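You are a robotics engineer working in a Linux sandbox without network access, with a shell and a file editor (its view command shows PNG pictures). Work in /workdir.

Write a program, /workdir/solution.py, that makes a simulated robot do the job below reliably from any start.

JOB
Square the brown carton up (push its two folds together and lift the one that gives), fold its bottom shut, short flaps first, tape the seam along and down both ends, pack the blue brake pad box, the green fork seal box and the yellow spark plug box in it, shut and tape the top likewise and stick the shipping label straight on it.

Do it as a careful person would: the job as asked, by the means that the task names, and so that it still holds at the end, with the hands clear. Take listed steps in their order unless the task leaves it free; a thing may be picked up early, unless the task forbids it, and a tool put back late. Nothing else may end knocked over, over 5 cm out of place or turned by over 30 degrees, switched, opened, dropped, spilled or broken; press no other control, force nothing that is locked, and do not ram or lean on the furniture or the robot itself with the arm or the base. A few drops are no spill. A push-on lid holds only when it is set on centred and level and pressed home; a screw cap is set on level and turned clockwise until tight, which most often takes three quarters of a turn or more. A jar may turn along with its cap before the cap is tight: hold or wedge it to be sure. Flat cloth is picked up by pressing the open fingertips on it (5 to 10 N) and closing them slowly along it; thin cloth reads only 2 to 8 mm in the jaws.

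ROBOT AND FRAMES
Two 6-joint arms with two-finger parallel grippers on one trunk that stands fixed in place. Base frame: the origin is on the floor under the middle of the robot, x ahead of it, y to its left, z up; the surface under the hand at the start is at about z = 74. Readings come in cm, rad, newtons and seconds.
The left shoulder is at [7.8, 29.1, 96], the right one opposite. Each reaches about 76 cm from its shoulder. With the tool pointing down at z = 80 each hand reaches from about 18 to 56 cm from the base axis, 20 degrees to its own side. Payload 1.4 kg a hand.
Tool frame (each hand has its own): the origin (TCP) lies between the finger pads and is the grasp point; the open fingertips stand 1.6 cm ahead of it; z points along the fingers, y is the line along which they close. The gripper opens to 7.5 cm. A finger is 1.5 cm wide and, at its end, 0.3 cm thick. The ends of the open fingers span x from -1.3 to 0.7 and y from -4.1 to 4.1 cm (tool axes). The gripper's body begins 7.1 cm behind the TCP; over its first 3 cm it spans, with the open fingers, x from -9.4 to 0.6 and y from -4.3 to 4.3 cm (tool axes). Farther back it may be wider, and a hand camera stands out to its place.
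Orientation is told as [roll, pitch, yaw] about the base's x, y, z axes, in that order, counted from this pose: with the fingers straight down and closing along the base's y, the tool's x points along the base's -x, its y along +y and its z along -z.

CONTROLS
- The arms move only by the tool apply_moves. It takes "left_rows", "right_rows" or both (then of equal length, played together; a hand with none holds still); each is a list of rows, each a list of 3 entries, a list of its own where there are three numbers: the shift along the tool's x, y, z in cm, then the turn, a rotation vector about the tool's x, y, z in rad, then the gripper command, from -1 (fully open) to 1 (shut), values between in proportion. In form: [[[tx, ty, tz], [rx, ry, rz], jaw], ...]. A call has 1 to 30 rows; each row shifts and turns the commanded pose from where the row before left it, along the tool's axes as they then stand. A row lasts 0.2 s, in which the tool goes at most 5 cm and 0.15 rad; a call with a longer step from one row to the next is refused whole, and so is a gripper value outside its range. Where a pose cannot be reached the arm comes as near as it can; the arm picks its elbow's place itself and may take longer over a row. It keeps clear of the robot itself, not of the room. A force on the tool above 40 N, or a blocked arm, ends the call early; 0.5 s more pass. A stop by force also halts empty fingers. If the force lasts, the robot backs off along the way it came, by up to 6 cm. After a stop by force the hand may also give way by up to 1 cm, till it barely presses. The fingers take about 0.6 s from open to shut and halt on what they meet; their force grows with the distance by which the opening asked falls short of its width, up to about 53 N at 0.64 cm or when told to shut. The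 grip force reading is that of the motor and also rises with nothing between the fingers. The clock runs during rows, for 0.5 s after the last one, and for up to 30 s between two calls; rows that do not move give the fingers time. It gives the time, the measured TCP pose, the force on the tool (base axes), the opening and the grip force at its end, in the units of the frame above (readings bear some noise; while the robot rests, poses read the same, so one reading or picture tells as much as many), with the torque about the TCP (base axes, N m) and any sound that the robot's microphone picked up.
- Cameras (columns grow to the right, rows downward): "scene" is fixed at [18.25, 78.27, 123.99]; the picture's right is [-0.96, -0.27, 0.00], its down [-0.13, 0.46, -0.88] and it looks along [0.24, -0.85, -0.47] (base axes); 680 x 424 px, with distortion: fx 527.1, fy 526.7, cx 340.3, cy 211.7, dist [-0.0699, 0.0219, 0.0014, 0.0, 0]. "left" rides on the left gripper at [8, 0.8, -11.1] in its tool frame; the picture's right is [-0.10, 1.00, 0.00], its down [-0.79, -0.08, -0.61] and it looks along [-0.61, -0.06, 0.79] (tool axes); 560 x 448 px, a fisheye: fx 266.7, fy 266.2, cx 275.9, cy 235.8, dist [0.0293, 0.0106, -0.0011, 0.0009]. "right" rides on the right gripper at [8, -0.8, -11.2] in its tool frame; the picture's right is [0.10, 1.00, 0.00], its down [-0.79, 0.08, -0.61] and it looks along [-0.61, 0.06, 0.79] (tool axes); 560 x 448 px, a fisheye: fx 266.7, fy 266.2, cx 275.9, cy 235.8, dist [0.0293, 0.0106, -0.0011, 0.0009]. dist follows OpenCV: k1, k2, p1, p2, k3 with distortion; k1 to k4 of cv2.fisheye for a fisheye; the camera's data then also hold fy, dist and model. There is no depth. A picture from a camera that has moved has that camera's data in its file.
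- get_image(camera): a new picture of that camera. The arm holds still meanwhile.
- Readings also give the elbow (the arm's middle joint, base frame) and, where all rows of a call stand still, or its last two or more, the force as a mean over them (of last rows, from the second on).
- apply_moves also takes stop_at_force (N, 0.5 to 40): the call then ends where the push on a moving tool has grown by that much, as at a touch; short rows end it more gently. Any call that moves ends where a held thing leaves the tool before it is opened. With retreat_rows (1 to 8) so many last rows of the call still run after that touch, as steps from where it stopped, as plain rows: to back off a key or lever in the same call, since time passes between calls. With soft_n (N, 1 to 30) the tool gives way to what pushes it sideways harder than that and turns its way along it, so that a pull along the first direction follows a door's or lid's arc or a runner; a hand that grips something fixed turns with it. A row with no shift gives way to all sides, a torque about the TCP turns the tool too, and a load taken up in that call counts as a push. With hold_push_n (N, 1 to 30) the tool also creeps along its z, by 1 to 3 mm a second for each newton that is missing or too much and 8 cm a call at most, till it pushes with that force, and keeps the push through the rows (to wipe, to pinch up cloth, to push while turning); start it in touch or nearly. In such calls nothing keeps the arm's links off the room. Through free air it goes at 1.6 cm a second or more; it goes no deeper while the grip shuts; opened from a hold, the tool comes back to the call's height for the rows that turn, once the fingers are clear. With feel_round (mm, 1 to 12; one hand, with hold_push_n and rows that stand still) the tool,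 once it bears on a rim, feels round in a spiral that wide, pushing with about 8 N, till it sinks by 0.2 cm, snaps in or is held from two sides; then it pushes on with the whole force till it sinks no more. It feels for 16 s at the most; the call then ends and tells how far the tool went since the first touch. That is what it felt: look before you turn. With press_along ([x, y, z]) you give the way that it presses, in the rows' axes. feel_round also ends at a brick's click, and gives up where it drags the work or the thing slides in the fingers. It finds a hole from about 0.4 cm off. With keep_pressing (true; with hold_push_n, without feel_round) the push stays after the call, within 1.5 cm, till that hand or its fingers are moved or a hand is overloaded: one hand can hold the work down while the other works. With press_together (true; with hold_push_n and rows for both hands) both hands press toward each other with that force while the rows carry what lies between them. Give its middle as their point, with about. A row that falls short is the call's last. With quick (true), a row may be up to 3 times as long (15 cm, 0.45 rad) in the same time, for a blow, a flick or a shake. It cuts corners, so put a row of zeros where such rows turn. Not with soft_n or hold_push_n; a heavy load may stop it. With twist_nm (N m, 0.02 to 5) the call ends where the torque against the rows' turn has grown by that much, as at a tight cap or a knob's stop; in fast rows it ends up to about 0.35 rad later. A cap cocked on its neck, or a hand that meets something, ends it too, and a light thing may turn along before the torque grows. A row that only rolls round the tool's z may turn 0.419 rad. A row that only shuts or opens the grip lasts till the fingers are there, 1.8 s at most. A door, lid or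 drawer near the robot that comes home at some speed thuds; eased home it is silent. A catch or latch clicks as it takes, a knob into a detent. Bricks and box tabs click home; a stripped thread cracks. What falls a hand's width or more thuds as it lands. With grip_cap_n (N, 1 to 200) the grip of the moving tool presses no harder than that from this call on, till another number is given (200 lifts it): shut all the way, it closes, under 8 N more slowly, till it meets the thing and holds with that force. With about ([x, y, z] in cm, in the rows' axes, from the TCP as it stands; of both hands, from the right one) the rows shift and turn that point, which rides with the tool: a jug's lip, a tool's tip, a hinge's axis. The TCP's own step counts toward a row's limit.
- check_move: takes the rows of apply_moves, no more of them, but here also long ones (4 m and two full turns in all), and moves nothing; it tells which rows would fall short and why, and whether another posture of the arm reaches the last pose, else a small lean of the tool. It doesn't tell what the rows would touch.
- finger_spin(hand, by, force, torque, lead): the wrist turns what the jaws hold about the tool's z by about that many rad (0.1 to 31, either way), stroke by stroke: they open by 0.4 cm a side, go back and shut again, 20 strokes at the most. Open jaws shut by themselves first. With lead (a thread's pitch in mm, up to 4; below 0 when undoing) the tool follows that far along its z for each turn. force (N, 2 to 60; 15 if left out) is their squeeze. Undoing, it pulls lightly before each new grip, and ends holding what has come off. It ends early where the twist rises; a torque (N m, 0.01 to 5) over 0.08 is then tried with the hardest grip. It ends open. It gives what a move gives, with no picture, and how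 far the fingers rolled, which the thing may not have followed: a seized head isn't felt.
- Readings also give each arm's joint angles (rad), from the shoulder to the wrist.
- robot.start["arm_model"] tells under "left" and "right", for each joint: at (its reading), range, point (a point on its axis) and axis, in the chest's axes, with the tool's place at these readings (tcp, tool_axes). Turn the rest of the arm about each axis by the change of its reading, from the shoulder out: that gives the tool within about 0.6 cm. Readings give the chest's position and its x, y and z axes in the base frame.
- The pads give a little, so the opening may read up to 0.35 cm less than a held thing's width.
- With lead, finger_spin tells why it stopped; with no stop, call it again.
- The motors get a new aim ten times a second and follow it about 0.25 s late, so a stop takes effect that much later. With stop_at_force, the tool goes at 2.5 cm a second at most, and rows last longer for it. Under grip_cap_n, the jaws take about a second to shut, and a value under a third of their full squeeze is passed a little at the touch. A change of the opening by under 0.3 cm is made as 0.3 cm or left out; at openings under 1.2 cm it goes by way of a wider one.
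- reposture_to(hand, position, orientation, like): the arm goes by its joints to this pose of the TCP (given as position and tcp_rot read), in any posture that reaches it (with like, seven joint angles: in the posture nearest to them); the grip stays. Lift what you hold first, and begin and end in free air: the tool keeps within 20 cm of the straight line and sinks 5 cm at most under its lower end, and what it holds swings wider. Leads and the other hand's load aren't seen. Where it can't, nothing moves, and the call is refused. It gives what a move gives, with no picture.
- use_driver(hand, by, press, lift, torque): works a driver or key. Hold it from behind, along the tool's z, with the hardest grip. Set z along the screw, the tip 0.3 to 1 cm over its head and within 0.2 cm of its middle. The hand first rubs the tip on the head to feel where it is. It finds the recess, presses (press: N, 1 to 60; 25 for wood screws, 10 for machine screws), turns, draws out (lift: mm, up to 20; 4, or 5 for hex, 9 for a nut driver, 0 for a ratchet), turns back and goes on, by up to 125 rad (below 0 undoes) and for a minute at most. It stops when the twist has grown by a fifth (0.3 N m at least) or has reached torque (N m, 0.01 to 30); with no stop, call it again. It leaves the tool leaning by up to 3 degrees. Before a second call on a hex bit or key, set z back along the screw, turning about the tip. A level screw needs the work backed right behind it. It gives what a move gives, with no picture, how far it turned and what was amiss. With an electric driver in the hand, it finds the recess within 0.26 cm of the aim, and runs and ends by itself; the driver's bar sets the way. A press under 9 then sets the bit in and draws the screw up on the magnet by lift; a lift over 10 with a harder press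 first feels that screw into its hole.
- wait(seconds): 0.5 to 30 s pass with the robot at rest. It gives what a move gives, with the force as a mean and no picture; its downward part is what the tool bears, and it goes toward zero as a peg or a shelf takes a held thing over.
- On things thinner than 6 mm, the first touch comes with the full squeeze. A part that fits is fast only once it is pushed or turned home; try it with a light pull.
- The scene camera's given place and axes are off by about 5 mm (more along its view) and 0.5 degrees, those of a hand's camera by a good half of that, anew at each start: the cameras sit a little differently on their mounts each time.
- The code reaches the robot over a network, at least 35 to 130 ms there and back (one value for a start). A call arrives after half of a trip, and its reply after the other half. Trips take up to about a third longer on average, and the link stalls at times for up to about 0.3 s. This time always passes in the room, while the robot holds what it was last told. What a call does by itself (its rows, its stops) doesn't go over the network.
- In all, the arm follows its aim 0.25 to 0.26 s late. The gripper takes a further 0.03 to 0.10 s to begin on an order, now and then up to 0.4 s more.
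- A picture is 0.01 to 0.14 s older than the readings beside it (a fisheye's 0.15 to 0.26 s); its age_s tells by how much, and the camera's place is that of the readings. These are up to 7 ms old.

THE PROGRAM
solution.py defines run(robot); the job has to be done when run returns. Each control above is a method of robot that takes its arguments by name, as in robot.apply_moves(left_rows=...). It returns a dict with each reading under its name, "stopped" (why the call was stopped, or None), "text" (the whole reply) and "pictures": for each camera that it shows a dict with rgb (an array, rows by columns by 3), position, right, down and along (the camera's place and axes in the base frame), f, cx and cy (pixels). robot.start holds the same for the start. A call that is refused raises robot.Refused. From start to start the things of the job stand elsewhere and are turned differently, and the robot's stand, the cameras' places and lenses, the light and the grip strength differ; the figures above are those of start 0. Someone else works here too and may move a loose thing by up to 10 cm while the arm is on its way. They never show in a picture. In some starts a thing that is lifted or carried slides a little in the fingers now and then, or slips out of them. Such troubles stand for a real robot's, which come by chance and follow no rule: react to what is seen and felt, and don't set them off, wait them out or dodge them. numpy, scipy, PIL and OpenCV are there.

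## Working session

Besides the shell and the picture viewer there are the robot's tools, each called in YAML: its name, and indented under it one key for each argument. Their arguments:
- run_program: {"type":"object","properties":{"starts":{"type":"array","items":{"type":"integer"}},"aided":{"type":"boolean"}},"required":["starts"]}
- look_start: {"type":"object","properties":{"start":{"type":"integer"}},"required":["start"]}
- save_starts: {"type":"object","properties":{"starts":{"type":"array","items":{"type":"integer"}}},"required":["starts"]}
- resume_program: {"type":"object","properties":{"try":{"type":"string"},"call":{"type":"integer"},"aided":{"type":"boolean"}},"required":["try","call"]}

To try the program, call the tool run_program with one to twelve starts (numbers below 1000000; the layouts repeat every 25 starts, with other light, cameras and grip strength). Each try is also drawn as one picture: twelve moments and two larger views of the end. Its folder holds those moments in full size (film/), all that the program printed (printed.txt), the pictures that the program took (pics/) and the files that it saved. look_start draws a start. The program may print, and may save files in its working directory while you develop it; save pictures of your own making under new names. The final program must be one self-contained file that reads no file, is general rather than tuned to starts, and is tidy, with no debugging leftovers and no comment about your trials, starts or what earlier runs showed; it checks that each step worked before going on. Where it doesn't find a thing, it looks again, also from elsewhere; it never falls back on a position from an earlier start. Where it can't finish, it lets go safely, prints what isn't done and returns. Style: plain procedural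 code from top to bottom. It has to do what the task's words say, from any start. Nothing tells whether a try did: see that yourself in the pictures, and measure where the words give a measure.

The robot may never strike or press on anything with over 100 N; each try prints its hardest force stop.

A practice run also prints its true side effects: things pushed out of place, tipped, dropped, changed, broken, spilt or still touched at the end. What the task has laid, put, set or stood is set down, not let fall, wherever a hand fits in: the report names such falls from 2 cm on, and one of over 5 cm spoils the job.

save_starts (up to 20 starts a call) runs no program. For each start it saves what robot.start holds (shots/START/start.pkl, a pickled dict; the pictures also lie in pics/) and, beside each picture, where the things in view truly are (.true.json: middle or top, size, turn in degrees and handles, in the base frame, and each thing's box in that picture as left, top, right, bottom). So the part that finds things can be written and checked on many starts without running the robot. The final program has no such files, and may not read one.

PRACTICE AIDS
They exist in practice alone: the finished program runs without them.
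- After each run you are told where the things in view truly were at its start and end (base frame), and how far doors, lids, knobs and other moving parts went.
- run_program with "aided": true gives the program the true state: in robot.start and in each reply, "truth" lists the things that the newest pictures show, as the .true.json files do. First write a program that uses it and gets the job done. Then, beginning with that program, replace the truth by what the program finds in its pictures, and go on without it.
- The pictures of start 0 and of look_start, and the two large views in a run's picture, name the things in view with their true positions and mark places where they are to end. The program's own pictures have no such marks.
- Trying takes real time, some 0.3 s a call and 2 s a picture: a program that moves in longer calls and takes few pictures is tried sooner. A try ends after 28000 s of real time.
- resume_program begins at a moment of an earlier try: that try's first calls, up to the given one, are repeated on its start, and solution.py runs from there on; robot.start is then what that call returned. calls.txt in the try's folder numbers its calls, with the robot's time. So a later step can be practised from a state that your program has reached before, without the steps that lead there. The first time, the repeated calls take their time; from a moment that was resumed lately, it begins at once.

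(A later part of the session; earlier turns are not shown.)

run_program:
  starts: [700,701,702,703,704,705,706,707,708,709,710,711]
  aided: false

```text
start 700: the program ran to its end; ended at 2058 s after 1065 calls; force stops 0; side effects: none; picture: runs/144_start700/film.png
truly, at the start (base frame, cm): brown carton middle [43.0, -7.0, 74.2], turned -90.0 degrees; blue brake pad box middle [37.5, 28.9, 75.8], turned 10.0 degrees; brown carton inside top [38.5, -7.0, 81.8], turned -90.0 degrees; green fork seal box middle [39.8, 14.1, 75.7], turned 9.0 degrees; yellow spark plug box middle [39.2, 21.5, 75.7], turned 11.0 degrees; shipping label middle [54.8, 21.4, 81.5], turned -84.0 degrees; orange spares tray middle [38.8, 21.5, 74.7], turned -80.0 degrees; brown carton left bottom flap middle [34.5, -3.5, 74.8], turned to 0.0 degrees (shut 90.0, open 0.0); brown carton front bottom flap middle [34.1, -7.0, 74.2], turned to 0.0 degrees (shut 90.0, open 0.0); label feeder middle [57.3, 21.7, 77.7], turned -84.0 degrees; brown carton left wall middle [43.0, -3.5, 74.8], turned to 2.0 degrees (shut 90.0, open 0.0); brown carton back bottom flap middle [34.1, -22.0, 75.1], turned to 0.0 degrees (shut 90.0, open 0.0); brown carton back wall middle [43.0, -22.0, 75.1], turned to 178.0 degrees (shut 90.0, open 0.0); brown carton left top flap middle [51.5, -3.5, 74.8], turned to 0.0 degrees (shut 90.0, open 0.0); brown carton front top flap middle [51.9, -7.0, 74.2], turned to 0.0 degrees (shut 90.0, open 0.0); brown carton back top flap middle [51.9, -22.0, 75.1], turned to 0.0 degrees (shut 90.0, open 0.0)
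truly, at the end (base frame, cm): brown carton middle [52.9, -17.2, 79.2], turned -59.0 degrees; shipping label middle [44.1, -22.7, 84.5], turned -149.0 degrees; brown carton back top flap middle [43.4, -23.7, 84.3], turned to 90.3 degrees (shut 90.0, open 0.0); red tape gun middle [42.6, -50.3, 76.9], turned -14.0 degrees; brown carton back wall middle [40.1, -25.7, 79.2], turned to 92.6 degrees (shut 90.0, open 0.0); brown carton right top flap middle [50.2, -27.8, 83.9], turned to 90.0 degrees (shut 90.0, open 0.0); orange spares tray middle [38.8, 21.5, 74.7], turned -80.0 degrees; brown carton right wall middle [52.3, -31.0, 79.2], turned to 87.4 degrees (shut 90.0, open 0.0); brown carton left top flap middle [42.9, -15.0, 83.8], turned to 91.0 degrees (shut 90.0, open 0.0); brown carton back bottom flap middle [43.4, -23.7, 74.2], turned to 90.0 degrees (shut 90.0, open 0.0); brown carton front top flap middle [49.7, -19.1, 84.3], turned to 90.2 degrees (shut 90.0, open 0.0); brown carton left wall middle [40.7, -11.9, 79.2], turned to 87.4 degrees (shut 90.0, open 0.0); label feeder middle [57.3, 21.7, 77.7], turned -84.0 degrees; brown carton front bottom flap middle [49.7, -19.1, 74.2], turned to 90.0 degrees (shut 90.0, open 0.0)
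truly, parts that move: brown carton left bottom flap turns from 90 (shut) to 0 (open) degrees: 0 at the start, -0.1 to 155.3 on the way, 89.7 at the end; brown carton front bottom flap turns from 90 (shut) to 0 (open) degrees: 0 at the start, -1.7 to 90.4 on the way, 90 at the end; brown carton left wall turns from 90 (shut) to 0 (open) degrees: 2 at the start, 2 to 132.6 on the way, 87.4 at the end; brown carton back bottom flap turns from 90 (shut) to 0 (open) degrees: 0 at the start, -2.9 to 90.4 on the way, 90 at the end; brown carton back wall turns from 90 (shut) to 0 (open) degrees: 178 at the start, 47.4 to 178 on the way, 92.6 at the end; brown carton left top flap turns from 90 (shut) to 0 (open) degrees: 0 at the start, 0 to 150.2 on the way, 91 at the end; brown carton front top flap turns from 90 (shut) to 0 (open) degrees: 0 at the start, -0.1 to 90.3 on the way, 90.2 at the end; brown carton back top flap turns from 90 (shut) to 0 (open) degrees: 0 at the start, -0.8 to 90.4 on the way, 90.3 at the end

start 701: the program ran to its end; ended at 2040 s after 1098 calls; force stops 0; side effects: none; picture: runs/144_start701/film.png
truly, at the start (base frame, cm): brown carton middle [48.0, -12.0, 74.2], turned -90.0 degrees; blue brake pad box middle [46.6, 25.2, 75.8], turned -9.0 degrees; brown carton inside top [43.5, -12.0, 81.8], turned -90.0 degrees; green fork seal box middle [43.9, 10.5, 75.7], turned -10.0 degrees; yellow spark plug box middle [45.8, 17.7, 75.7], turned -8.0 degrees; shipping label middle [59.9, 13.0, 81.5], turned -90.0 degrees; brown carton left bottom flap middle [39.5, -8.5, 74.8], turned to 0.0 degrees (shut 90.0, open 0.0); brown carton front bottom flap middle [39.1, -12.0, 74.2], turned to 0.0 degrees (shut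 90.0, open 0.0); brown carton back bottom flap middle [39.1, -27.0, 75.1], turned to 0.0 degrees (shut 90.0, open 0.0); brown carton left wall middle [48.0, -8.5, 74.8], turned to 2.0 degrees (shut 90.0, open 0.0); brown carton right bottom flap middle [39.5, -30.5, 74.4], turned to -0.0 degrees (shut 90.0, open 0.0); brown carton back wall middle [48.0, -27.0, 75.1], turned to 178.0 degrees (shut 90.0, open 0.0); brown carton left top flap middle [56.5, -8.5, 74.8], turned to 0.0 degrees (shut 90.0, open 0.0); brown carton right wall middle [48.0, -30.5, 74.4], turned to 2.0 degrees (shut 90.0, open 0.0); brown carton front top flap middle [56.9, -12.0, 74.2], turned to 0.0 degrees (shut 90.0, open 0.0); orange spares tray middle [45.4, 17.8, 74.7], turned -99.0 degrees
truly, at the end (base frame, cm): brown carton middle [51.6, -17.7, 79.2], turned -58.0 degrees; shipping label middle [42.8, -23.2, 84.5], turned -148.0 degrees; brown carton back top flap middle [42.2, -24.3, 84.3], turned to 90.3 degrees (shut 90.0, open 0.0); brown carton back wall middle [38.9, -26.4, 79.2], turned to 92.2 degrees (shut 90.0, open 0.0); brown carton right top flap middle [49.1, -28.3, 83.9], turned to 90.0 degrees (shut 90.0, open 0.0); brown carton right wall middle [51.3, -31.5, 79.2], turned to 87.8 degrees (shut 90.0, open 0.0); brown carton left top flap middle [41.4, -15.7, 83.9], turned to 90.2 degrees (shut 90.0, open 0.0); brown carton back bottom flap middle [42.2, -24.3, 74.2], turned to 90.0 degrees (shut 90.0, open 0.0); brown carton front top flap middle [48.4, -19.7, 84.3], turned to 90.2 degrees (shut 90.0, open 0.0); orange spares tray middle [45.4, 17.8, 74.7], turned -99.0 degrees; red tape gun middle [53.1, -53.0, 76.9], turned -21.0 degrees; brown carton left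 wall middle [39.3, -12.6, 79.2], turned to 87.8 degrees (shut 90.0, open 0.0)
truly, parts that move: brown carton left bottom flap turns from 90 (shut) to 0 (open) degrees: 0 at the start, 0 to 155.8 on the way, 89.7 at the end; brown carton front bottom flap turns from 90 (shut) to 0 (open) degrees: 0 at the start, -3.2 to 90.5 on the way, 90 at the end; brown carton back bottom flap turns from 90 (shut) to 0 (open) degrees: 0 at the start, -1.6 to 90.5 on the way, 90 at the end; brown carton left wall turns from 90 (shut) to 0 (open) degrees: 2 at the start, 2 to 133.1 on the way, 87.8 at the end; brown carton right bottom flap turns from 90 (shut) to 0 (open) degrees: -0 at the start, -0.3 to 156.6 on the way, 89.7 at the end; brown carton back wall turns from 90 (shut) to 0 (open) degrees: 178 at the start, 46.9 to 178 on the way, 92.2 at the end; brown carton left top flap turns from 90 (shut) to 0 (open) degrees: 0 at the start, 0 to 149.3 on the way, 90.2 at the end; brown carton right wall turns from 90 (shut) to 0 (open) degrees: 2 at the start, 2 to 133.1 on the way, 87.8 at the end

start 702: the program ran to its end; ended at 2048 s after 1078 calls; force stops 0; side effects: none; picture: runs/144_start702/film.png
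truly, at the start (base frame, cm): brown carton middle [52.4, -21.5, 74.2], turned -89.0 degrees; blue brake pad box middle [45.4, 11.7, 75.8], turned 9.0 degrees; brown carton inside top [47.9, -21.6, 81.8], turned -89.0 degrees; green fork seal box middle [47.5, -3.1, 75.7], turned 8.0 degrees; yellow spark plug box middle [47.0, 4.3, 75.7], turned 11.0 degrees; shipping label middle [63.3, -2.6, 81.5], turned -87.0 degrees; brown carton left bottom flap middle [43.8, -18.2, 74.8], turned to 0.0 degrees (shut 90.0, open 0.0); brown carton front bottom flap middle [43.5, -21.7, 74.2], turned to 0.0 degrees (shut 90.0, open 0.0); brown carton left wall middle [52.3, -18.0, 74.8], turned to 2.0 degrees (shut 90.0, open 0.0); brown carton back bottom flap middle [43.7, -36.7, 75.1], turned to 0.0 degrees (shut 90.0, open 0.0); brown carton right bottom flap middle [44.2, -40.2, 74.4], turned to -0.0 degrees (shut 90.0, open 0.0); brown carton back wall middle [52.6, -36.5, 75.1], turned to 178.0 degrees (shut 90.0, open 0.0); brown carton left top flap middle [60.8, -17.9, 74.8], turned to 0.0 degrees (shut 90.0, open 0.0); orange spares tray middle [46.6, 4.3, 74.7], turned -81.0 degrees; brown carton front top flap middle [61.2, -21.4, 74.2], turned to 0.0 degrees (shut 90.0, open 0.0); brown carton right wall middle [52.7, -40.0, 74.4], turned to 2.0 degrees (shut 90.0, open 0.0)
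truly, at the end (base frame, cm): brown carton middle [53.2, -19.0, 79.2], turned -58.0 degrees; shipping label middle [44.5, -24.5, 84.5], turned -148.0 degrees; brown carton back top flap middle [43.7, -25.5, 84.3], turned to 90.3 degrees (shut 90.0, open 0.0); brown carton back wall middle [40.5, -27.5, 79.2], turned to 92.3 degrees (shut 90.0, open 0.0); brown carton right top flap middle [50.6, -29.6, 83.9], turned to 90.1 degrees (shut 90.0, open 0.0); brown carton right wall middle [52.7, -32.7, 79.2], turned to 87.7 degrees (shut 90.0, open 0.0); brown carton left top flap middle [43.1, -16.9, 83.9], turned to 90.4 degrees (shut 90.0, open 0.0); brown carton back bottom flap middle [43.7, -25.5, 74.2], turned to 90.0 degrees (shut 90.0, open 0.0); brown carton front top flap middle [50.0, -20.9, 84.3], turned to 90.1 degrees (shut 90.0, open 0.0); brown carton left wall middle [41.0, -13.7, 79.2], turned to 87.7 degrees (shut 90.0, open 0.0); red tape gun middle [55.2, -55.1, 76.9], turned -7.0 degrees; brown carton left bottom flap middle [43.1, -16.9, 74.5], turned to 89.7 degrees (shut 90.0, open 0.0)
truly, parts that move: brown carton left bottom flap turns from 90 (shut) to 0 (open) degrees: 0 at the start, 0 to 156.1 on the way, 89.7 at the end; brown carton front bottom flap turns from 90 (shut) to 0 (open) degrees: 0 at the start, -1.5 to 90.4 on the way, 90 at the end; brown carton left wall turns from 90 (shut) to 0 (open) degrees: 2 at the start, 2 to 133.4 on the way, 87.7 at the end; brown carton back bottom flap turns from 90 (shut) to 0 (open) degrees: 0 at the start, -1.7 to 90.4 on the way, 90 at the end; brown carton right bottom flap turns from 90 (shut) to 0 (open) degrees: -0 at the start, -0 to 154.6 on the way, 89.7 at the end; brown carton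 back wall turns from 90 (shut) to 0 (open) degrees: 178 at the start, 46.6 to 178 on the way, 92.3 at the end; brown carton left top flap turns from 90 (shut) to 0 (open) degrees: 0 at the start, -0.5 to 149.3 on the way, 90.4 at the end; brown carton front top flap turns from 90 (shut) to 0 (open) degrees: 0 at the start, 0 to 90.3 on the way, 90.1 at the end

start 703: the program ran to its end; ended at 2108 s after 1094 calls; force stops 0; side effects: none; picture: runs/144_start703/film.png
truly, at the start (base frame, cm): brown carton middle [53.0, -15.6, 74.2], turned -90.0 degrees; blue brake pad box middle [49.1, 7.1, 75.8], turned -176.0 degrees; brown carton inside top [48.6, -15.5, 81.8], turned -90.0 degrees; green fork seal box middle [48.4, 22.0, 75.7], turned -177.0 degrees; yellow spark plug box middle [48.2, 14.6, 75.7], turned -175.0 degrees; shipping label middle [64.0, 10.8, 81.5], turned -106.0 degrees; brown carton front bottom flap middle [44.1, -15.5, 74.2], turned to 0.0 degrees (shut 90.0, open 0.0); brown carton left bottom flap middle [44.5, -12.0, 74.8], turned to 0.0 degrees (shut 90.0, open 0.0); brown carton back bottom flap middle [44.1, -30.5, 75.1], turned to 0.0 degrees (shut 90.0, open 0.0); brown carton left wall middle [53.0, -12.0, 74.8], turned to 2.0 degrees (shut 90.0, open 0.0); brown carton back wall middle [53.0, -30.5, 75.1], turned to 178.0 degrees (shut 90.0, open 0.0); brown carton left top flap middle [61.5, -12.1, 74.8], turned to 0.0 degrees (shut 90.0, open 0.0); brown carton front top flap middle [61.9, -15.6, 74.2], turned to 0.0 degrees (shut 90.0, open 0.0); brown carton back top flap middle [61.8, -30.6, 75.1], turned to 0.0 degrees (shut 90.0, open 0.0); orange spares tray middle [48.6, 14.6, 74.7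], turned 94.0 degrees
truly, at the end (base frame, cm): brown carton middle [53.0, -17.6, 79.2], turned -57.0 degrees; shipping label middle [44.6, -23.0, 84.5], turned -146.0 degrees; brown carton back top flap middle [43.6, -24.3, 84.3], turned to 90.3 degrees (shut 90.0, open 0.0); brown carton back wall middle [40.4, -26.4, 79.2], turned to 92.0 degrees (shut 90.0, open 0.0); brown carton right top flap middle [50.6, -28.2, 83.9], turned to 90.1 degrees (shut 90.0, open 0.0); brown carton right wall middle [52.8, -31.3, 79.2], turned to 88.0 degrees (shut 90.0, open 0.0); brown carton left top flap middle [42.8, -15.7, 83.8], turned to 91.0 degrees (shut 90.0, open 0.0); brown carton back bottom flap middle [43.6, -24.3, 74.2], turned to 90.0 degrees (shut 90.0, open 0.0); brown carton front top flap middle [49.8, -19.7, 84.3], turned to 90.2 degrees (shut 90.0, open 0.0); red tape gun middle [51.8, -57.4, 76.9], turned 17.0 degrees; orange spares tray middle [48.6, 14.6, 74.7], turned 94.0 degrees; brown carton left wall middle [40.6, -12.6, 79.2], turned to 88.0 degrees (shut 90.0, open 0.0)
truly, parts that move: brown carton front bottom flap turns from 90 (shut) to 0 (open) degrees: 0 at the start, -2.8 to 90.5 on the way, 90 at the end; brown carton left bottom flap turns from 90 (shut) to 0 (open) degrees: 0 at the start, 0 to 158.1 on the way, 89.7 at the end; brown carton back bottom flap turns from 90 (shut) to 0 (open) degrees: 0 at the start, -1.3 to 90.4 on the way, 90 at the end; brown carton left wall turns from 90 (shut) to 0 (open) degrees: 2 at the start, 2 to 134.3 on the way, 88 at the end; brown carton back wall turns from 90 (shut) to 0 (open) degrees: 178 at the start, 45.7 to 178 on the way, 92 at the end; brown carton left top flap turns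 from 90 (shut) to 0 (open) degrees: 0 at the start, 0 to 150.3 on the way, 91 at the end; brown carton front top flap turns from 90 (shut) to 0 (open) degrees: 0 at the start, 0 to 90.4 on the way, 90.2 at the end; brown carton back top flap turns from 90 (shut) to 0 (open) degrees: 0 at the start, -1 to 90.4 on the way, 90.3 at the end

start 704: the program ran to its end; ended at 2320 s after 1152 calls; force stops 0; side effects: none; picture: runs/144_start704/film.png
truly, at the start (base frame, cm): brown carton middle [53.0, -22.0, 74.2], turned -90.0 degrees; blue brake pad box middle [54.3, 11.0, 75.8], turned -93.0 degrees; brown carton inside top [48.5, -22.0, 81.8], turned -90.0 degrees; green fork seal box middle [39.4, 12.0, 75.7], turned -94.0 degrees; yellow spark plug box middle [46.8, 11.0, 75.7], turned -91.0 degrees; shipping label middle [64.4, -3.4, 81.5], turned -88.0 degrees; brown carton left bottom flap middle [44.5, -18.5, 74.8], turned to 0.0 degrees (shut 90.0, open 0.0); brown carton front bottom flap middle [44.1, -22.0, 74.2], turned to 0.0 degrees (shut 90.0, open 0.0); brown carton back bottom flap middle [44.1, -37.0, 75.1], turned to 0.0 degrees (shut 90.0, open 0.0); brown carton left wall middle [53.0, -18.5, 74.8], turned to 2.0 degrees (shut 90.0, open 0.0); brown carton right bottom flap middle [44.5, -40.5, 74.4], turned to -0.0 degrees (shut 90.0, open 0.0); brown carton back wall middle [53.0, -37.0, 75.1], turned to 178.0 degrees (shut 90.0, open 0.0); brown carton right wall middle [53.0, -40.5, 74.4], turned to 2.0 degrees (shut 90.0, open 0.0); brown carton left top flap middle [61.5, -18.5, 74.8], turned to 0.0 degrees (shut 90.0, open 0.0); brown carton front top flap middle [61.9, -22.0, 74.2], turned to 0.0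 degrees (shut 90.0, open 0.0); brown carton back top flap middle [61.9, -37.0, 75.1], turned to 0.0 degrees (shut 90.0, open 0.0)
truly, at the end (base frame, cm): brown carton middle [52.8, -17.7, 79.2], turned -56.0 degrees; shipping label middle [44.2, -23.4, 84.5], turned -147.0 degrees; brown carton back top flap middle [43.5, -24.6, 84.3], turned to 90.3 degrees (shut 90.0, open 0.0); brown carton back wall middle [40.3, -26.7, 79.2], turned to 92.2 degrees (shut 90.0, open 0.0); brown carton right top flap middle [50.5, -28.4, 83.9], turned to 90.0 degrees (shut 90.0, open 0.0); brown carton right wall middle [52.8, -31.5, 79.2], turned to 87.8 degrees (shut 90.0, open 0.0); brown carton left top flap middle [42.6, -16.0, 83.9], turned to 90.2 degrees (shut 90.0, open 0.0); brown carton back bottom flap middle [43.5, -24.6, 74.2], turned to 90.0 degrees (shut 90.0, open 0.0); brown carton front top flap middle [49.6, -19.8, 84.3], turned to 90.2 degrees (shut 90.0, open 0.0); brown carton left wall middle [40.3, -12.9, 79.2], turned to 87.8 degrees (shut 90.0, open 0.0); orange spares tray middle [46.8, 11.4, 74.7], turned 177.0 degrees; red tape gun middle [56.8, -63.6, 76.9], turned -8.0 degrees
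truly, parts that move: brown carton left bottom flap turns from 90 (shut) to 0 (open) degrees: 0 at the start, 0 to 155.7 on the way, 89.7 at the end; brown carton front bottom flap turns from 90 (shut) to 0 (open) degrees: 0 at the start, -1.5 to 90.5 on the way, 90 at the end; brown carton back bottom flap turns from 90 (shut) to 0 (open) degrees: 0 at the start, -1.5 to 90.5 on the way, 90 at the end; brown carton left wall turns from 90 (shut) to 0 (open) degrees: 2 at the start, 2 to 132.6 on the way, 87.8 at the end; brown carton right bottom flap turns from 90 (shut) to 0 (open) degrees: -0 at the start, -0.5 to 155.4 on the way, 89.7 at the end; brown carton back wall turns from 90 (shut) to 0 (open) degrees: 178 at the start, 47.4 to 178 on the way, 92.2 at the end; brown carton right wall turns from 90 (shut) to 0 (open) degrees: 2 at the start, 2 to 132.6 on the way, 87.8 at the end; brown carton left top flap turns from 90 (shut) to 0 (open) degrees: 0 at the start, 0 to 149.4 on the way, 90.2 at the end

start 705: the program ran to its end; ended at 2107 s after 1114 calls; force stops 0; side effects: none; picture: runs/144_start705/film.png
truly, at the start (base frame, cm): brown carton middle [43.0, -22.0, 74.2], turned -90.0 degrees; blue brake pad box middle [38.1, 10.8, 75.8], turned -5.0 degrees; brown carton inside top [38.5, -22.0, 81.8], turned -90.0 degrees; green fork seal box middle [36.4, -4.0, 75.7], turned -6.0 degrees; yellow spark plug box middle [37.8, 3.3, 75.7], turned -4.0 degrees; shipping label middle [54.1, -2.1, 81.5], turned -100.0 degrees; brown carton left bottom flap middle [34.5, -18.5, 74.8], turned to 0.0 degrees (shut 90.0, open 0.0); brown carton front bottom flap middle [34.1, -22.0, 74.2], turned to 0.0 degrees (shut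 90.0, open 0.0); brown carton left wall middle [43.0, -18.5, 74.8], turned to 2.0 degrees (shut 90.0, open 0.0); brown carton back bottom flap middle [34.1, -37.0, 75.1], turned to 0.0 degrees (shut 90.0, open 0.0); brown carton back wall middle [43.0, -37.0, 75.1], turned to 178.0 degrees (shut 90.0, open 0.0); brown carton left top flap middle [51.5, -18.5, 74.8], turned to 0.0 degrees (shut 90.0, open 0.0); orange spares tray middle [37.4, 3.3, 74.7], turned -95.0 degrees; brown carton front top flap middle [51.9, -22.0, 74.2], turned to 0.0 degrees (shut 90.0, open 0.0); brown carton back top flap middle [51.9, -37.0, 75.1], turned to 0.0 degrees (shut 90.0, open 0.0); label feeder middle [56.6, -2.5, 77.7], turned -100.0 degrees
truly, at the end (base frame, cm): brown carton middle [51.3, -19.7, 79.2], turned -57.0 degrees; shipping label middle [43.1, -25.2, 84.5], turned -146.0 degrees; brown carton back top flap middle [41.9, -26.5, 84.3], turned to 90.3 degrees (shut 90.0, open 0.0); brown carton back wall middle [38.7, -28.6, 79.2], turned to 91.9 degrees (shut 90.0, open 0.0); brown carton right top flap middle [49.0, -30.3, 83.9], turned to 90.0 degrees (shut 90.0, open 0.0); brown carton right wall middle [51.2, -33.5, 79.2], turned to 88.1 degrees (shut 90.0, open 0.0); brown carton left top flap middle [41.1, -17.9, 83.9], turned to 90.3 degrees (shut 90.0, open 0.0); brown carton front top flap middle [48.1, -21.8, 84.3], turned to 90.2 degrees (shut 90.0, open 0.0); red tape gun middle [40.7, -66.3, 76.9], turned -1.0 degrees; brown carton left wall middle [38.9, -14.8, 79.2], turned to 88.1 degrees (shut 90.0, open 0.0); orange spares tray middle [37.4, 3.5, 74.7], turned -95.0 degrees
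truly, parts that move: brown carton left bottom flap turns from 90 (shut) to 0 (open) degrees: 0 at the start, -0.5 to 156.4 on the way, 89.7 at the end; brown carton front bottom flap turns from 90 (shut) to 0 (open) degrees: 0 at the start, -1.6 to 90.5 on the way, 90 at the end; brown carton left wall turns from 90 (shut) to 0 (open) degrees: 2 at the start, 2 to 135 on the way, 88.1 at the end; brown carton back bottom flap turns from 90 (shut) to 0 (open) degrees: 0 at the start, -1.6 to 90.5 on the way, 90 at the end; brown carton back wall turns from 90 (shut) to 0 (open) degrees: 178 at the start, 45 to 178 on the way, 91.9 at the end; brown carton left top flap turns from 90 (shut) to 0 (open) degrees: 0 at the start, 0 to 149.3 on the way, 90.3 at the end; brown carton front top flap turns from 90 (shut) to 0 (open) degrees: 0 at the start, 0 to 90.3 on the way, 90.2 at the end; brown carton back top flap turns from 90 (shut) to 0 (open) degrees: 0 at the start, -3.2 to 90.4 on the way, 90.3 at the end

start 706: the program ran to its end; ended at 2175 s after 1103 calls; force stops 0; side effects: none; picture: runs/144_start706/film.png
truly, at the start (base frame, cm): brown carton middle [53.0, -27.0, 74.2], turned -90.0 degrees; blue brake pad box middle [49.1, 8.9, 75.8], turned -16.0 degrees; brown carton inside top [48.5, -27.0, 81.8], turned -90.0 degrees; green fork seal box middle [44.8, -5.4, 75.7], turned -17.0 degrees; yellow spark plug box middle [47.4, 1.6, 75.7], turned -14.0 degrees; shipping label middle [63.3, -4.3, 81.5], turned -91.0 degrees; brown carton left bottom flap middle [44.5, -23.5, 74.8], turned to 0.0 degrees (shut 90.0, open 0.0); brown carton front bottom flap middle [44.1, -27.0, 74.2], turned to 0.0 degrees (shut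 90.0, open 0.0); brown carton left wall middle [53.0, -23.5, 74.8], turned to 2.0 degrees (shut 90.0, open 0.0); brown carton back bottom flap middle [44.1, -42.0, 75.1], turned to 0.0 degrees (shut 90.0, open 0.0); brown carton right bottom flap middle [44.5, -45.5, 74.4], turned to -0.0 degrees (shut 90.0, open 0.0); brown carton back wall middle [53.0, -42.0, 75.1], turned to 178.0 degrees (shut 90.0, open 0.0); orange spares tray middle [47.0, 1.7, 74.7], turned -106.0 degrees; brown carton left top flap middle [61.5, -23.5, 74.8], turned to 0.0 degrees (shut 90.0, open 0.0); brown carton front top flap middle [61.9, -27.0, 74.2], turned to 0.0 degrees (shut 90.0, open 0.0); brown carton right wall middle [53.0, -45.5, 74.4], turned to 2.0 degrees (shut 90.0, open 0.0)
truly, at the end (base frame, cm): brown carton middle [53.5, -22.4, 79.2], turned -56.0 degrees; shipping label middle [45.4, -27.8, 84.5], turned -145.0 degrees; brown carton back top flap middle [44.2, -29.3, 84.3], turned to 90.3 degrees (shut 90.0, open 0.0); brown carton back wall middle [41.0, -31.4, 79.2], turned to 92.0 degrees (shut 90.0, open 0.0); brown carton right top flap middle [51.2, -33.1, 83.9], turned to 90.0 degrees (shut 90.0, open 0.0); brown carton left top flap middle [43.3, -20.7, 83.9], turned to 90.0 degrees (shut 90.0, open 0.0); brown carton front top flap middle [50.3, -24.5, 84.3], turned to 90.2 degrees (shut 90.0, open 0.0); brown carton back bottom flap middle [44.2, -29.3, 74.2], turned to 90.0 degrees (shut 90.0, open 0.0); brown carton right wall middle [53.4, -36.2, 79.2], turned to 88.0 degrees (shut 90.0, open 0.0); brown carton left wall middle [41.0, -17.6, 79.2], turned to 88.0 degrees (shut 90.0, open 0.0); brown carton front bottom flap middle [50.3, -24.5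, 74.2], turned to 90.0 degrees (shut 90.0, open 0.0); red tape gun middle [52.7, -63.1, 76.9], turned 0.0 degrees
truly, parts that move: brown carton left bottom flap turns from 90 (shut) to 0 (open) degrees: 0 at the start, -0.1 to 155.9 on the way, 89.7 at the end; brown carton front bottom flap turns from 90 (shut) to 0 (open) degrees: 0 at the start, -1.6 to 90.5 on the way, 90 at the end; brown carton left wall turns from 90 (shut) to 0 (open) degrees: 2 at the start, 2 to 131.9 on the way, 88 at the end; brown carton back bottom flap turns from 90 (shut) to 0 (open) degrees: 0 at the start, -1.2 to 90.4 on the way, 90 at the end; brown carton right bottom flap turns from 90 (shut) to 0 (open) degrees: -0 at the start, -0 to 154.5 on the way, 89.7 at the end; brown carton back wall turns from 90 (shut) to 0 (open) degrees: 178 at the start, 48.1 to 178 on the way, 92 at the end; brown carton left top flap turns from 90 (shut) to 0 (open) degrees: 0 at the start, 0 to 147.9 on the way, 90 at the end; brown carton front top flap turns from 90 (shut) to 0 (open) degrees: 0 at the start, 0 to 90.3 on the way, 90.2 at the end

start 707: the program ran to its end; ended at 2189 s after 1132 calls; force stops 0; side effects: none; picture: runs/144_start707/film.png
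truly, at the start (base frame, cm): brown carton middle [53.0, -17.0, 74.2], turned -90.0 degrees; blue brake pad box middle [45.7, 26.5, 75.8], turned 6.0 degrees; brown carton inside top [48.5, -17.0, 81.8], turned -90.0 degrees; green fork seal box middle [46.9, 11.7, 75.7], turned 5.0 degrees; yellow spark plug box middle [46.8, 19.1, 75.7], turned 7.0 degrees; shipping label middle [63.1, 6.1, 81.5], turned -107.0 degrees; brown carton left bottom flap middle [44.5, -13.5, 74.8], turned to 0.0 degrees (shut 90.0, open 0.0); brown carton front bottom flap middle [44.1, -17.0, 74.2], turned to 0.0 degrees (shut 90.0, open 0.0); brown carton left wall middle [53.0, -13.5, 74.8], turned to 2.0 degrees (shut 90.0, open 0.0); brown carton back bottom flap middle [44.1, -32.0, 75.1], turned to 0.0 degrees (shut 90.0, open 0.0); brown carton right bottom flap middle [44.5, -35.5, 74.4], turned to -0.0 degrees (shut 90.0, open 0.0); brown carton back wall middle [53.0, -32.0, 75.1], turned to 178.0 degrees (shut 90.0, open 0.0); brown carton left top flap middle [61.5, -13.5, 74.8], turned to 0.0 degrees (shut 90.0, open 0.0); brown carton front top flap middle [61.9, -17.0, 74.2], turned to 0.0 degrees (shut 90.0, open 0.0); brown carton right wall middle [53.0, -35.5, 74.4], turned to 2.0 degrees (shut 90.0, open 0.0); orange spares tray middle [46.4, 19.1, 74.7], turned -84.0 degrees
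truly, at the end (base frame, cm): brown carton middle [53.4, -17.1, 79.2], turned -57.0 degrees; shipping label middle [44.7, -22.9, 84.5], turned -147.0 degrees; brown carton back top flap middle [44.0, -23.9, 84.3], turned to 90.3 degrees (shut 90.0, open 0.0); brown carton back wall middle [40.8, -25.9, 79.2], turned to 92.6 degrees (shut 90.0, open 0.0); brown carton right top flap middle [51.0, -27.8, 83.9], turned to 90.0 degrees (shut 90.0, open 0.0); brown carton right wall middle [53.2, -30.9, 79.2], turned to 87.4 degrees (shut 90.0, open 0.0); brown carton left top flap middle [43.3, -15.2, 83.9], turned to 90.2 degrees (shut 90.0, open 0.0); brown carton front top flap middle [50.2, -19.1, 84.3], turned to 90.2 degrees (shut 90.0, open 0.0); orange spares tray middle [46.4, 19.1, 74.7], turned -84.0 degrees; red tape gun middle [54.9, -53.9, 76.9], turned 6.0 degrees; brown carton left wall middle [41.1, -12.1, 79.2], turned to 87.4 degrees (shut 90.0, open 0.0)
truly, parts that move: brown carton left bottom flap turns from 90 (shut) to 0 (open) degrees: 0 at the start, -0.2 to 155 on the way, 89.7 at the end; brown carton front bottom flap turns from 90 (shut) to 0 (open) degrees: 0 at the start, -3 to 90.4 on the way, 90 at the end; brown carton left wall turns from 90 (shut) to 0 (open) degrees: 2 at the start, 2 to 133.1 on the way, 87.4 at the end; brown carton back bottom flap turns from 90 (shut) to 0 (open) degrees: 0 at the start, -2 to 90.4 on the way, 90 at the end; brown carton right bottom flap turns from 90 (shut) to 0 (open) degrees: -0 at the start, -0 to 152.5 on the way, 89.7 at the end; brown carton back wall turns from 90 (shut) to 0 (open) degrees: 178 at the start, 46.9 to 178 on the way, 92.6 at the end; brown carton left top flap turns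 from 90 (shut) to 0 (open) degrees: 0 at the start, 0 to 149.3 on the way, 90.2 at the end; brown carton front top flap turns from 90 (shut) to 0 (open) degrees: 0 at the start, 0 to 90.3 on the way, 90.2 at the end

start 708: the program ran to its end; ended at 2030 s after 1071 calls; force stops 0; side effects: none; picture: runs/144_start708/film.png
truly, at the start (base frame, cm): brown carton middle [47.2, -21.6, 74.2], turned -90.0 degrees; blue brake pad box middle [42.3, 1.6, 75.8], turned -169.0 degrees; brown carton inside top [42.7, -21.6, 81.8], turned -90.0 degrees; green fork seal box middle [39.8, 16.3, 75.7], turned -170.0 degrees; yellow spark plug box middle [40.5, 8.8, 75.7], turned -168.0 degrees; shipping label middle [57.1, 6.7, 81.5], turned -79.0 degrees; brown carton front bottom flap middle [38.3, -21.6, 74.2], turned to 0.0 degrees (shut 90.0, open 0.0); brown carton left bottom flap middle [38.7, -18.1, 74.8], turned to 0.0 degrees (shut 90.0, open 0.0); orange spares tray middle [40.9, 8.9, 74.7], turned 101.0 degrees; brown carton back bottom flap middle [38.3, -36.6, 75.1], turned to 0.0 degrees (shut 90.0, open 0.0); brown carton left wall middle [47.2, -18.1, 74.8], turned to 2.0 degrees (shut 90.0, open 0.0); brown carton back wall middle [47.2, -36.6, 75.1], turned to 178.0 degrees (shut 90.0, open 0.0); brown carton right bottom flap middle [38.7, -40.1, 74.4], turned to -0.0 degrees (shut 90.0, open 0.0); brown carton right wall middle [47.2, -40.1, 74.4], turned to 2.0 degrees (shut 90.0, open 0.0); brown carton left top flap middle [55.7, -18.1, 74.8], turned to 0.0 degrees (shut 90.0, open 0.0); brown carton front top flap middle [56.0, -21.6, 74.2], turned to 0.0 degrees (shut 90.0, open 0.0)
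truly, at the end (base frame, cm): brown carton middle [52.1, -16.7, 79.2], turned -58.0 degrees; shipping label middle [43.1, -22.4, 84.5], turned -148.0 degrees; brown carton back top flap middle [42.6, -23.3, 84.3], turned to 90.3 degrees (shut 90.0, open 0.0); brown carton back wall middle [39.4, -25.3, 79.2], turned to 92.6 degrees (shut 90.0, open 0.0); brown carton right top flap middle [49.5, -27.3, 83.9], turned to 90.0 degrees (shut 90.0, open 0.0); brown carton right wall middle [51.6, -30.5, 79.2], turned to 87.4 degrees (shut 90.0, open 0.0); red tape gun middle [48.2, -54.7, 76.9], turned -6.0 degrees; brown carton left top flap middle [42.0, -14.6, 83.9], turned to 90.0 degrees (shut 90.0, open 0.0); brown carton back bottom flap middle [42.6, -23.3, 74.2], turned to 90.0 degrees (shut 90.0, open 0.0); brown carton front top flap middle [48.8, -18.7, 84.3], turned to 90.2 degrees (shut 90.0, open 0.0); brown carton left wall middle [39.8, -11.5, 79.2], turned to 87.4 degrees (shut 90.0, open 0.0); orange spares tray middle [40.9, 8.9, 74.7], turned 101.0 degrees
truly, parts that move: brown carton front bottom flap turns from 90 (shut) to 0 (open) degrees: 0 at the start, -1.9 to 90.4 on the way, 90 at the end; brown carton left bottom flap turns from 90 (shut) to 0 (open) degrees: 0 at the start, 0 to 155.6 on the way, 89.7 at the end; brown carton back bottom flap turns from 90 (shut) to 0 (open) degrees: 0 at the start, -2 to 90.4 on the way, 90 at the end; brown carton left wall turns from 90 (shut) to 0 (open) degrees: 2 at the start, 2 to 131.9 on the way, 87.4 at the end; brown carton back wall turns from 90 (shut) to 0 (open) degrees: 178 at the start, 48.1 to 178 on the way, 92.6 at the end; brown carton right bottom flap turns from 90 (shut) to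 0 (open) degrees: -0 at the start, -0 to 153.9 on the way, 89.7 at the end; brown carton right wall turns from 90 (shut) to 0 (open) degrees: 2 at the start, 2 to 131.9 on the way, 87.4 at the end; brown carton left top flap turns from 90 (shut) to 0 (open) degrees: 0 at the start, 0 to 148.7 on the way, 90 at the end

start 709: the program ran to its end; ended at 2153 s after 1119 calls; force stops 0; side effects: none; picture: runs/144_start709/film.png
truly, at the start (base frame, cm): brown carton middle [48.0, -12.0, 74.2], turned -90.0 degrees; blue brake pad box middle [41.7, 22.9, 75.8], turned 3.0 degrees; brown carton inside top [43.5, -12.0, 81.8], turned -90.0 degrees; green fork seal box middle [42.2, 8.1, 75.7], turned 2.0 degrees; yellow spark plug box middle [42.5, 15.5, 75.7], turned 4.0 degrees; shipping label middle [58.4, 17.4, 81.5], turned -93.0 degrees; orange spares tray middle [42.1, 15.5, 74.7], turned -87.0 degrees; brown carton left bottom flap middle [39.5, -8.5, 74.8], turned to 0.0 degrees (shut 90.0, open 0.0); brown carton front bottom flap middle [39.1, -12.0, 74.2], turned to 0.0 degrees (shut 90.0, open 0.0); label feeder middle [61.0, 17.2, 77.7], turned -93.0 degrees; brown carton left wall middle [48.0, -8.5, 74.8], turned to 2.0 degrees (shut 90.0, open 0.0); brown carton back bottom flap middle [39.1, -27.0, 75.1], turned to 0.0 degrees (shut 90.0, open 0.0); brown carton right bottom flap middle [39.5, -30.5, 74.4], turned to -0.0 degrees (shut 90.0, open 0.0); brown carton back wall middle [48.0, -27.0, 75.1], turned to 178.0 degrees (shut 90.0, open 0.0); brown carton left top flap middle [56.5, -8.5, 74.8], turned to 0.0 degrees (shut 90.0, open 0.0); brown carton front top flap middle [56.9, -12.0, 74.2], turned to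 0.0 degrees (shut 90.0, open 0.0)
truly, at the end (base frame, cm): brown carton middle [53.5, -17.7, 79.2], turned -58.0 degrees; shipping label middle [44.8, -23.1, 84.5], turned -148.0 degrees; brown carton back top flap middle [44.0, -24.3, 84.3], turned to 90.3 degrees (shut 90.0, open 0.0); brown carton back wall middle [40.8, -26.4, 79.2], turned to 92.6 degrees (shut 90.0, open 0.0); brown carton right top flap middle [50.9, -28.4, 83.9], turned to 90.1 degrees (shut 90.0, open 0.0); brown carton right wall middle [53.0, -31.6, 79.2], turned to 87.4 degrees (shut 90.0, open 0.0); brown carton left top flap middle [43.4, -15.7, 83.9], turned to 90.5 degrees (shut 90.0, open 0.0); orange spares tray middle [42.1, 15.5, 74.7], turned -87.0 degrees; brown carton back bottom flap middle [44.0, -24.3, 74.2], turned to 90.0 degrees (shut 90.0, open 0.0); red tape gun middle [53.3, -44.6, 76.9], turned -3.0 degrees; brown carton front top flap middle [50.2, -19.7, 84.3], turned to 90.2 degrees (shut 90.0, open 0.0); brown carton left wall middle [41.2, -12.5, 79.2], turned to 87.4 degrees (shut 90.0, open 0.0); label feeder middle [61.0, 17.2, 77.7], turned -93.0 degrees
truly, parts that move: brown carton left bottom flap turns from 90 (shut) to 0 (open) degrees: 0 at the start, 0 to 158.3 on the way, 89.7 at the end; brown carton front bottom flap turns from 90 (shut) to 0 (open) degrees: 0 at the start, -0.8 to 90.5 on the way, 90 at the end; brown carton left wall turns from 90 (shut) to 0 (open) degrees: 2 at the start, 2 to 135 on the way, 87.4 at the end; brown carton back bottom flap turns from 90 (shut) to 0 (open) degrees: 0 at the start, 0 to 90.4 on the way, 90 at the end; brown carton right bottom flap turns from 90 (shut) to 0 (open) degrees: -0 at the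 start, -0 to 155.9 on the way, 89.7 at the end; brown carton back wall turns from 90 (shut) to 0 (open) degrees: 178 at the start, 45 to 178 on the way, 92.6 at the end; brown carton left top flap turns from 90 (shut) to 0 (open) degrees: 0 at the start, 0 to 149.3 on the way, 90.5 at the end; brown carton front top flap turns from 90 (shut) to 0 (open) degrees: 0 at the start, 0 to 90.3 on the way, 90.2 at the end

start 710: the program ran to its end; ended at 2039 s after 1096 calls; force stops 0; side effects: none; picture: runs/144_start710/film.png
truly, at the start (base frame, cm): brown carton middle [47.6, -22.4, 74.2], turned -90.0 degrees; blue brake pad box middle [40.3, 12.7, 75.8], turned 3.0 degrees; brown carton inside top [43.1, -22.4, 81.8], turned -90.0 degrees; green fork seal box middle [40.8, -2.2, 75.7], turned 2.0 degrees; yellow spark plug box middle [41.1, 5.3, 75.7], turned 4.0 degrees; shipping label middle [58.3, 1.6, 81.5], turned -75.0 degrees; brown carton left bottom flap middle [39.0, -18.9, 74.8], turned to 0.0 degrees (shut 90.0, open 0.0); brown carton front bottom flap middle [38.7, -22.4, 74.2], turned to 0.0 degrees (shut 90.0, open 0.0); brown carton left wall middle [47.5, -18.9, 74.8], turned to 2.0 degrees (shut 90.0, open 0.0); brown carton back bottom flap middle [38.7, -37.4, 75.1], turned to 0.0 degrees (shut 90.0, open 0.0); brown carton back wall middle [47.6, -37.4, 75.1], turned to 178.0 degrees (shut 90.0, open 0.0); orange spares tray middle [40.7, 5.2, 74.7], turned -87.0 degrees; brown carton left top flap middle [56.0, -18.9, 74.8], turned to 0.0 degrees (shut 90.0, open 0.0); brown carton front top flap middle [56.4, -22.4, 74.2], turned to 0.0 degrees (shut 90.0, open 0.0); brown carton back top flap middle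 [56.5, -37.4, 75.1], turned to 0.0 degrees (shut 90.0, open 0.0)
truly, at the end (base frame, cm): brown carton middle [52.5, -18.8, 79.2], turned -57.0 degrees; shipping label middle [43.6, -24.7, 84.5], turned -147.0 degrees; brown carton back top flap middle [43.1, -25.6, 84.3], turned to 90.3 degrees (shut 90.0, open 0.0); brown carton back wall middle [39.9, -27.6, 79.2], turned to 92.6 degrees (shut 90.0, open 0.0); brown carton right top flap middle [50.1, -29.5, 83.9], turned to 90.0 degrees (shut 90.0, open 0.0); brown carton right wall middle [52.2, -32.7, 79.2], turned to 87.4 degrees (shut 90.0, open 0.0); brown carton left top flap middle [42.4, -16.9, 83.9], turned to 90.2 degrees (shut 90.0, open 0.0); brown carton front top flap middle [49.3, -20.9, 84.3], turned to 90.2 degrees (shut 90.0, open 0.0); red tape gun middle [53.2, -54.5, 76.9], turned -3.0 degrees; brown carton left wall middle [40.2, -13.8, 79.2], turned to 87.4 degrees (shut 90.0, open 0.0); brown carton left bottom flap middle [42.4, -16.9, 74.5], turned to 89.7 degrees (shut 90.0, open 0.0); orange spares tray middle [40.7, 5.2, 74.7], turned -87.0 degrees
truly, parts that move: brown carton left bottom flap turns from 90 (shut) to 0 (open) degrees: 0 at the start, 0 to 154.9 on the way, 89.7 at the end; brown carton front bottom flap turns from 90 (shut) to 0 (open) degrees: 0 at the start, -1.5 to 90.4 on the way, 90 at the end; brown carton left wall turns from 90 (shut) to 0 (open) degrees: 2 at the start, 2 to 134.9 on the way, 87.4 at the end; brown carton back bottom flap turns from 90 (shut) to 0 (open) degrees: 0 at the start, -1.6 to 90.4 on the way, 90 at the end; brown carton back wall turns from 90 (shut) to 0 (open) degrees: 178 at the start, 45.1 to 178 on the way, 92.6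 at the end; brown carton left top flap turns from 90 (shut) to 0 (open) degrees: 0 at the start, 0 to 149.2 on the way, 90.2 at the end; brown carton front top flap turns from 90 (shut) to 0 (open) degrees: 0 at the start, 0 to 90.3 on the way, 90.2 at the end; brown carton back top flap turns from 90 (shut) to 0 (open) degrees: 0 at the start, -1.2 to 90.3 on the way, 90.3 at the end

start 711: the program ran to its end; ended at 2123 s after 1073 calls; force stops 0; side effects: none; picture: runs/144_start711/film.png
truly, at the start (base frame, cm): brown carton middle [43.0, -22.0, 74.2], turned -90.0 degrees; blue brake pad box middle [34.9, 12.7, 75.8], turned 5.0 degrees; brown carton inside top [38.5, -22.0, 81.8], turned -90.0 degrees; green fork seal box middle [35.9, -2.1, 75.7], turned 4.0 degrees; yellow spark plug box middle [35.9, 5.3, 75.7], turned 6.0 degrees; shipping label middle [52.9, 3.3, 81.5], turned -112.0 degrees; orange spares tray middle [35.5, 5.3, 74.7], turned -85.0 degrees; brown carton front bottom flap middle [34.1, -22.0, 74.2], turned to 0.0 degrees (shut 90.0, open 0.0); brown carton back bottom flap middle [34.1, -37.0, 75.1], turned to 0.0 degrees (shut 90.0, open 0.0); brown carton left bottom flap middle [34.5, -18.5, 74.8], turned to 0.0 degrees (shut 90.0, open 0.0); brown carton back wall middle [43.0, -37.0, 75.1], turned to 178.0 degrees (shut 90.0, open 0.0); brown carton right bottom flap middle [34.5, -40.5, 74.4], turned to -0.0 degrees (shut 90.0, open 0.0); brown carton left wall middle [43.0, -18.5, 74.8], turned to 2.0 degrees (shut 90.0, open 0.0); label feeder middle [55.3, 2.3, 77.7], turned -112.0 degrees; brown carton right wall middle [43.0, -40.5, 74.4], turned to 2.0 degrees (shut 90.0, open 0.0);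 brown carton front top flap middle [51.9, -22.0, 74.2], turned to 0.0 degrees (shut 90.0, open 0.0)
truly, at the end (base frame, cm): brown carton middle [52.0, -18.1, 79.2], turned -58.0 degrees; shipping label middle [43.5, -23.7, 84.5], turned -147.0 degrees; brown carton back top flap middle [42.5, -24.6, 84.3], turned to 90.3 degrees (shut 90.0, open 0.0); brown carton back wall middle [39.3, -26.7, 79.2], turned to 92.0 degrees (shut 90.0, open 0.0); brown carton right top flap middle [49.5, -28.7, 83.9], turned to 90.0 degrees (shut 90.0, open 0.0); red tape gun middle [42.7, -57.3, 76.9], turned 13.0 degrees; brown carton right wall middle [51.6, -31.9, 79.2], turned to 88.0 degrees (shut 90.0, open 0.0); brown carton left top flap middle [41.8, -16.1, 83.8], turned to 91.1 degrees (shut 90.0, open 0.0); brown carton back bottom flap middle [42.5, -24.6, 74.2], turned to 90.0 degrees (shut 90.0, open 0.0); brown carton front top flap middle [48.8, -20.1, 84.3], turned to 90.2 degrees (shut 90.0, open 0.0); brown carton left wall middle [39.7, -12.9, 79.2], turned to 88.0 degrees (shut 90.0, open 0.0); orange spares tray middle [35.6, 5.3, 74.7], turned -85.0 degrees
truly, parts that move: brown carton front bottom flap turns from 90 (shut) to 0 (open) degrees: 0 at the start, -1.6 to 90.5 on the way, 90 at the end; brown carton back bottom flap turns from 90 (shut) to 0 (open) degrees: 0 at the start, -1.5 to 90.4 on the way, 90 at the end; brown carton left bottom flap turns from 90 (shut) to 0 (open) degrees: 0 at the start, -0.1 to 156.2 on the way, 89.7 at the end; brown carton back wall turns from 90 (shut) to 0 (open) degrees: 178 at the start, 45 to 178 on the way, 92 at the end; brown carton right bottom flap turns from 90 (shut) to 0 (open) degrees: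 -0 at the start, -0 to 155 on the way, 89.7 at the end; brown carton left wall turns from 90 (shut) to 0 (open) degrees: 2 at the start, 2 to 135 on the way, 88 at the end; brown carton right wall turns from 90 (shut) to 0 (open) degrees: 2 at the start, 2 to 135 on the way, 88 at the end; brown carton front top flap turns from 90 (shut) to 0 (open) degrees: 0 at the start, 0 to 90.4 on the way, 90.2 at the end
```

```bash
cd /workdir; for d in runs/144_*; do echo "$d: $(cat $d/printed.txt | head -5 | tr '\n' '|')"; done; ls runs/144_start700 runs/144_start700/film; ls runs/144_start700/pics | wc -l; cut -c1-220 /tmp/mix1.txt | tail -19
```

```text
runs/144_start700: 
runs/144_start701: 
runs/144_start702: 
runs/144_start703: 
runs/144_start704: 
runs/144_start705: 
runs/144_start706: 
runs/144_start707: 
runs/144_start708: 
runs/144_start709: 
runs/144_start710: 
runs/144_start711: 
runs/144_start700:
calls.txt
film
film.png
pics
printed.txt
solution.py

runs/144_start700/film:
00_0s.png
01_245s.png
02_576s.png
03_792s.png
04_979s.png
05_1100s.png
06_1427s.png
07_1559s.png
08_1674s.png
09_1728s.png
10_1891s.png
11_2058s.png
498
1004 flat [42. -7.  1.] tray [36. 22. 90.] label [54. 14. -8.] gun [ 59. -48. -20.] 1004 ok 577 cpu 135 []
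1006 flat [ 48. -22.   1.] tray [41.  6. 90.] label [55.  7. -1.] gun [ 67. -71. -18.] 1006 ok 572 cpu 123 []
1007 flat [ 43. -22.   1.] tray [41.  8. 81.] label [56.  3. -7.] gun [ 62. -67.  14.] 1007 ok 570 cpu 121 []
1008 flat [ 43. -16.  -3.] tray [38. 15. 11.] label [54. 12.  9.] gun [ 57. -57.  -4.] 1008 ok 567 cpu 130 []
1009 flat [ 42. -12.   1.] tray [36. 18. 90.] label [ 53.   9. -19.] gun [ 62. -51.  11.] 1009 ok 583 cpu 133 []
1010 flat [43. -6.  1.] tray [38. 33. 90.] label [54. 14.  3.] gun [ 57. -56. -20.] 1010 ok 574 cpu 225 []
1011 flat [ 43. -17.   2.] tray [36. 19.  6.] label [ 54.   7. -16.] gun [ 55. -61.  -0.] 1011 ok 574 cpu 240 []
1013 flat [ 52. -27.   1.] tray [47.  4.  3.] label [ 63.   1. -15.] gun [ 68. -66.  22.] 1013 ok 563 cpu 341 ['decide lift the right fold [34.89 -4.52] 0.29', 'plan fold a short flap 0.4 -15:[15, 13] 40:[15, 3] 65:[14, 
1012 flat [43. -6. -3.] tray [36. 24. 90.] label [ 54.  17. -10.] gun [ 61. -47.  -8.] 1012 ok 575 cpu 413 []
1014 flat [ 48. -26.   0.] tray [45. 10. 83.] label [60.  5.  5.] gun [ 66. -71.  -7.] 1014 ok 571 cpu 299 []
1015 flat [ 48. -12.  -0.] tray [45. 23. 83.] label [60. 17.  1.] gun [ 62. -52.  19.] 1015 ok 581 cpu 293 []
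1016 flat [43. -7.  0.] tray [34. 22.  0.] label [55. 21.  4.] gun [ 57. -45.  10.] 1016 ok 565 cpu 530 []
1017 flat [ 53. -22.   1.] tray [44.  5.  5.] label [64.  8. 23.] gun [ 67. -72.  13.] 1017 ok 575 cpu 606 ['plan fold a short flap 0.42 -15:[16, 13] 40:[16, 3] 65:[16, 3] 90:[13, 5] 123:[11, 5] 152:[11, 6]']
1018 flat [ 48. -26.  -1.] tray [42.  8. 24.] label [61.  4.  1.] gun [ 66. -74. -18.] 1018 ok 562 cpu 315 []
1019 flat [ 43. -16.  -1.] tray [37. 15. 11.] label [53. 12. 11.] gun [ 60. -61.  -9.] 1019 ok 562 cpu 256 []
1020 flat [ 47. -11.  -1.] tray [41. 20.  4.] label [60. 14. -1.] gun [ 66. -60. -21.] 1020 ok 580 cpu 267 []
1021 flat [ 47. -17.  -0.] tray [42. 17. 88.] label [60.  3.  7.] gun [ 65. -56.  -3.] 1021 ok 575 cpu 261 []
1022 flat [ 43. -17.  -0.] tray [38. 16.  4.] label [56.  8.  4.] gun [ 58. -67.  16.] 1022 ok 568 cpu 143 []
1023 flat [ 48. -21.  -1.] tray [42.  7. 74.] label [59.  2.  3.] gun [ 63. -62.  -9.] 1023 ok 557 cpu 122 []
```

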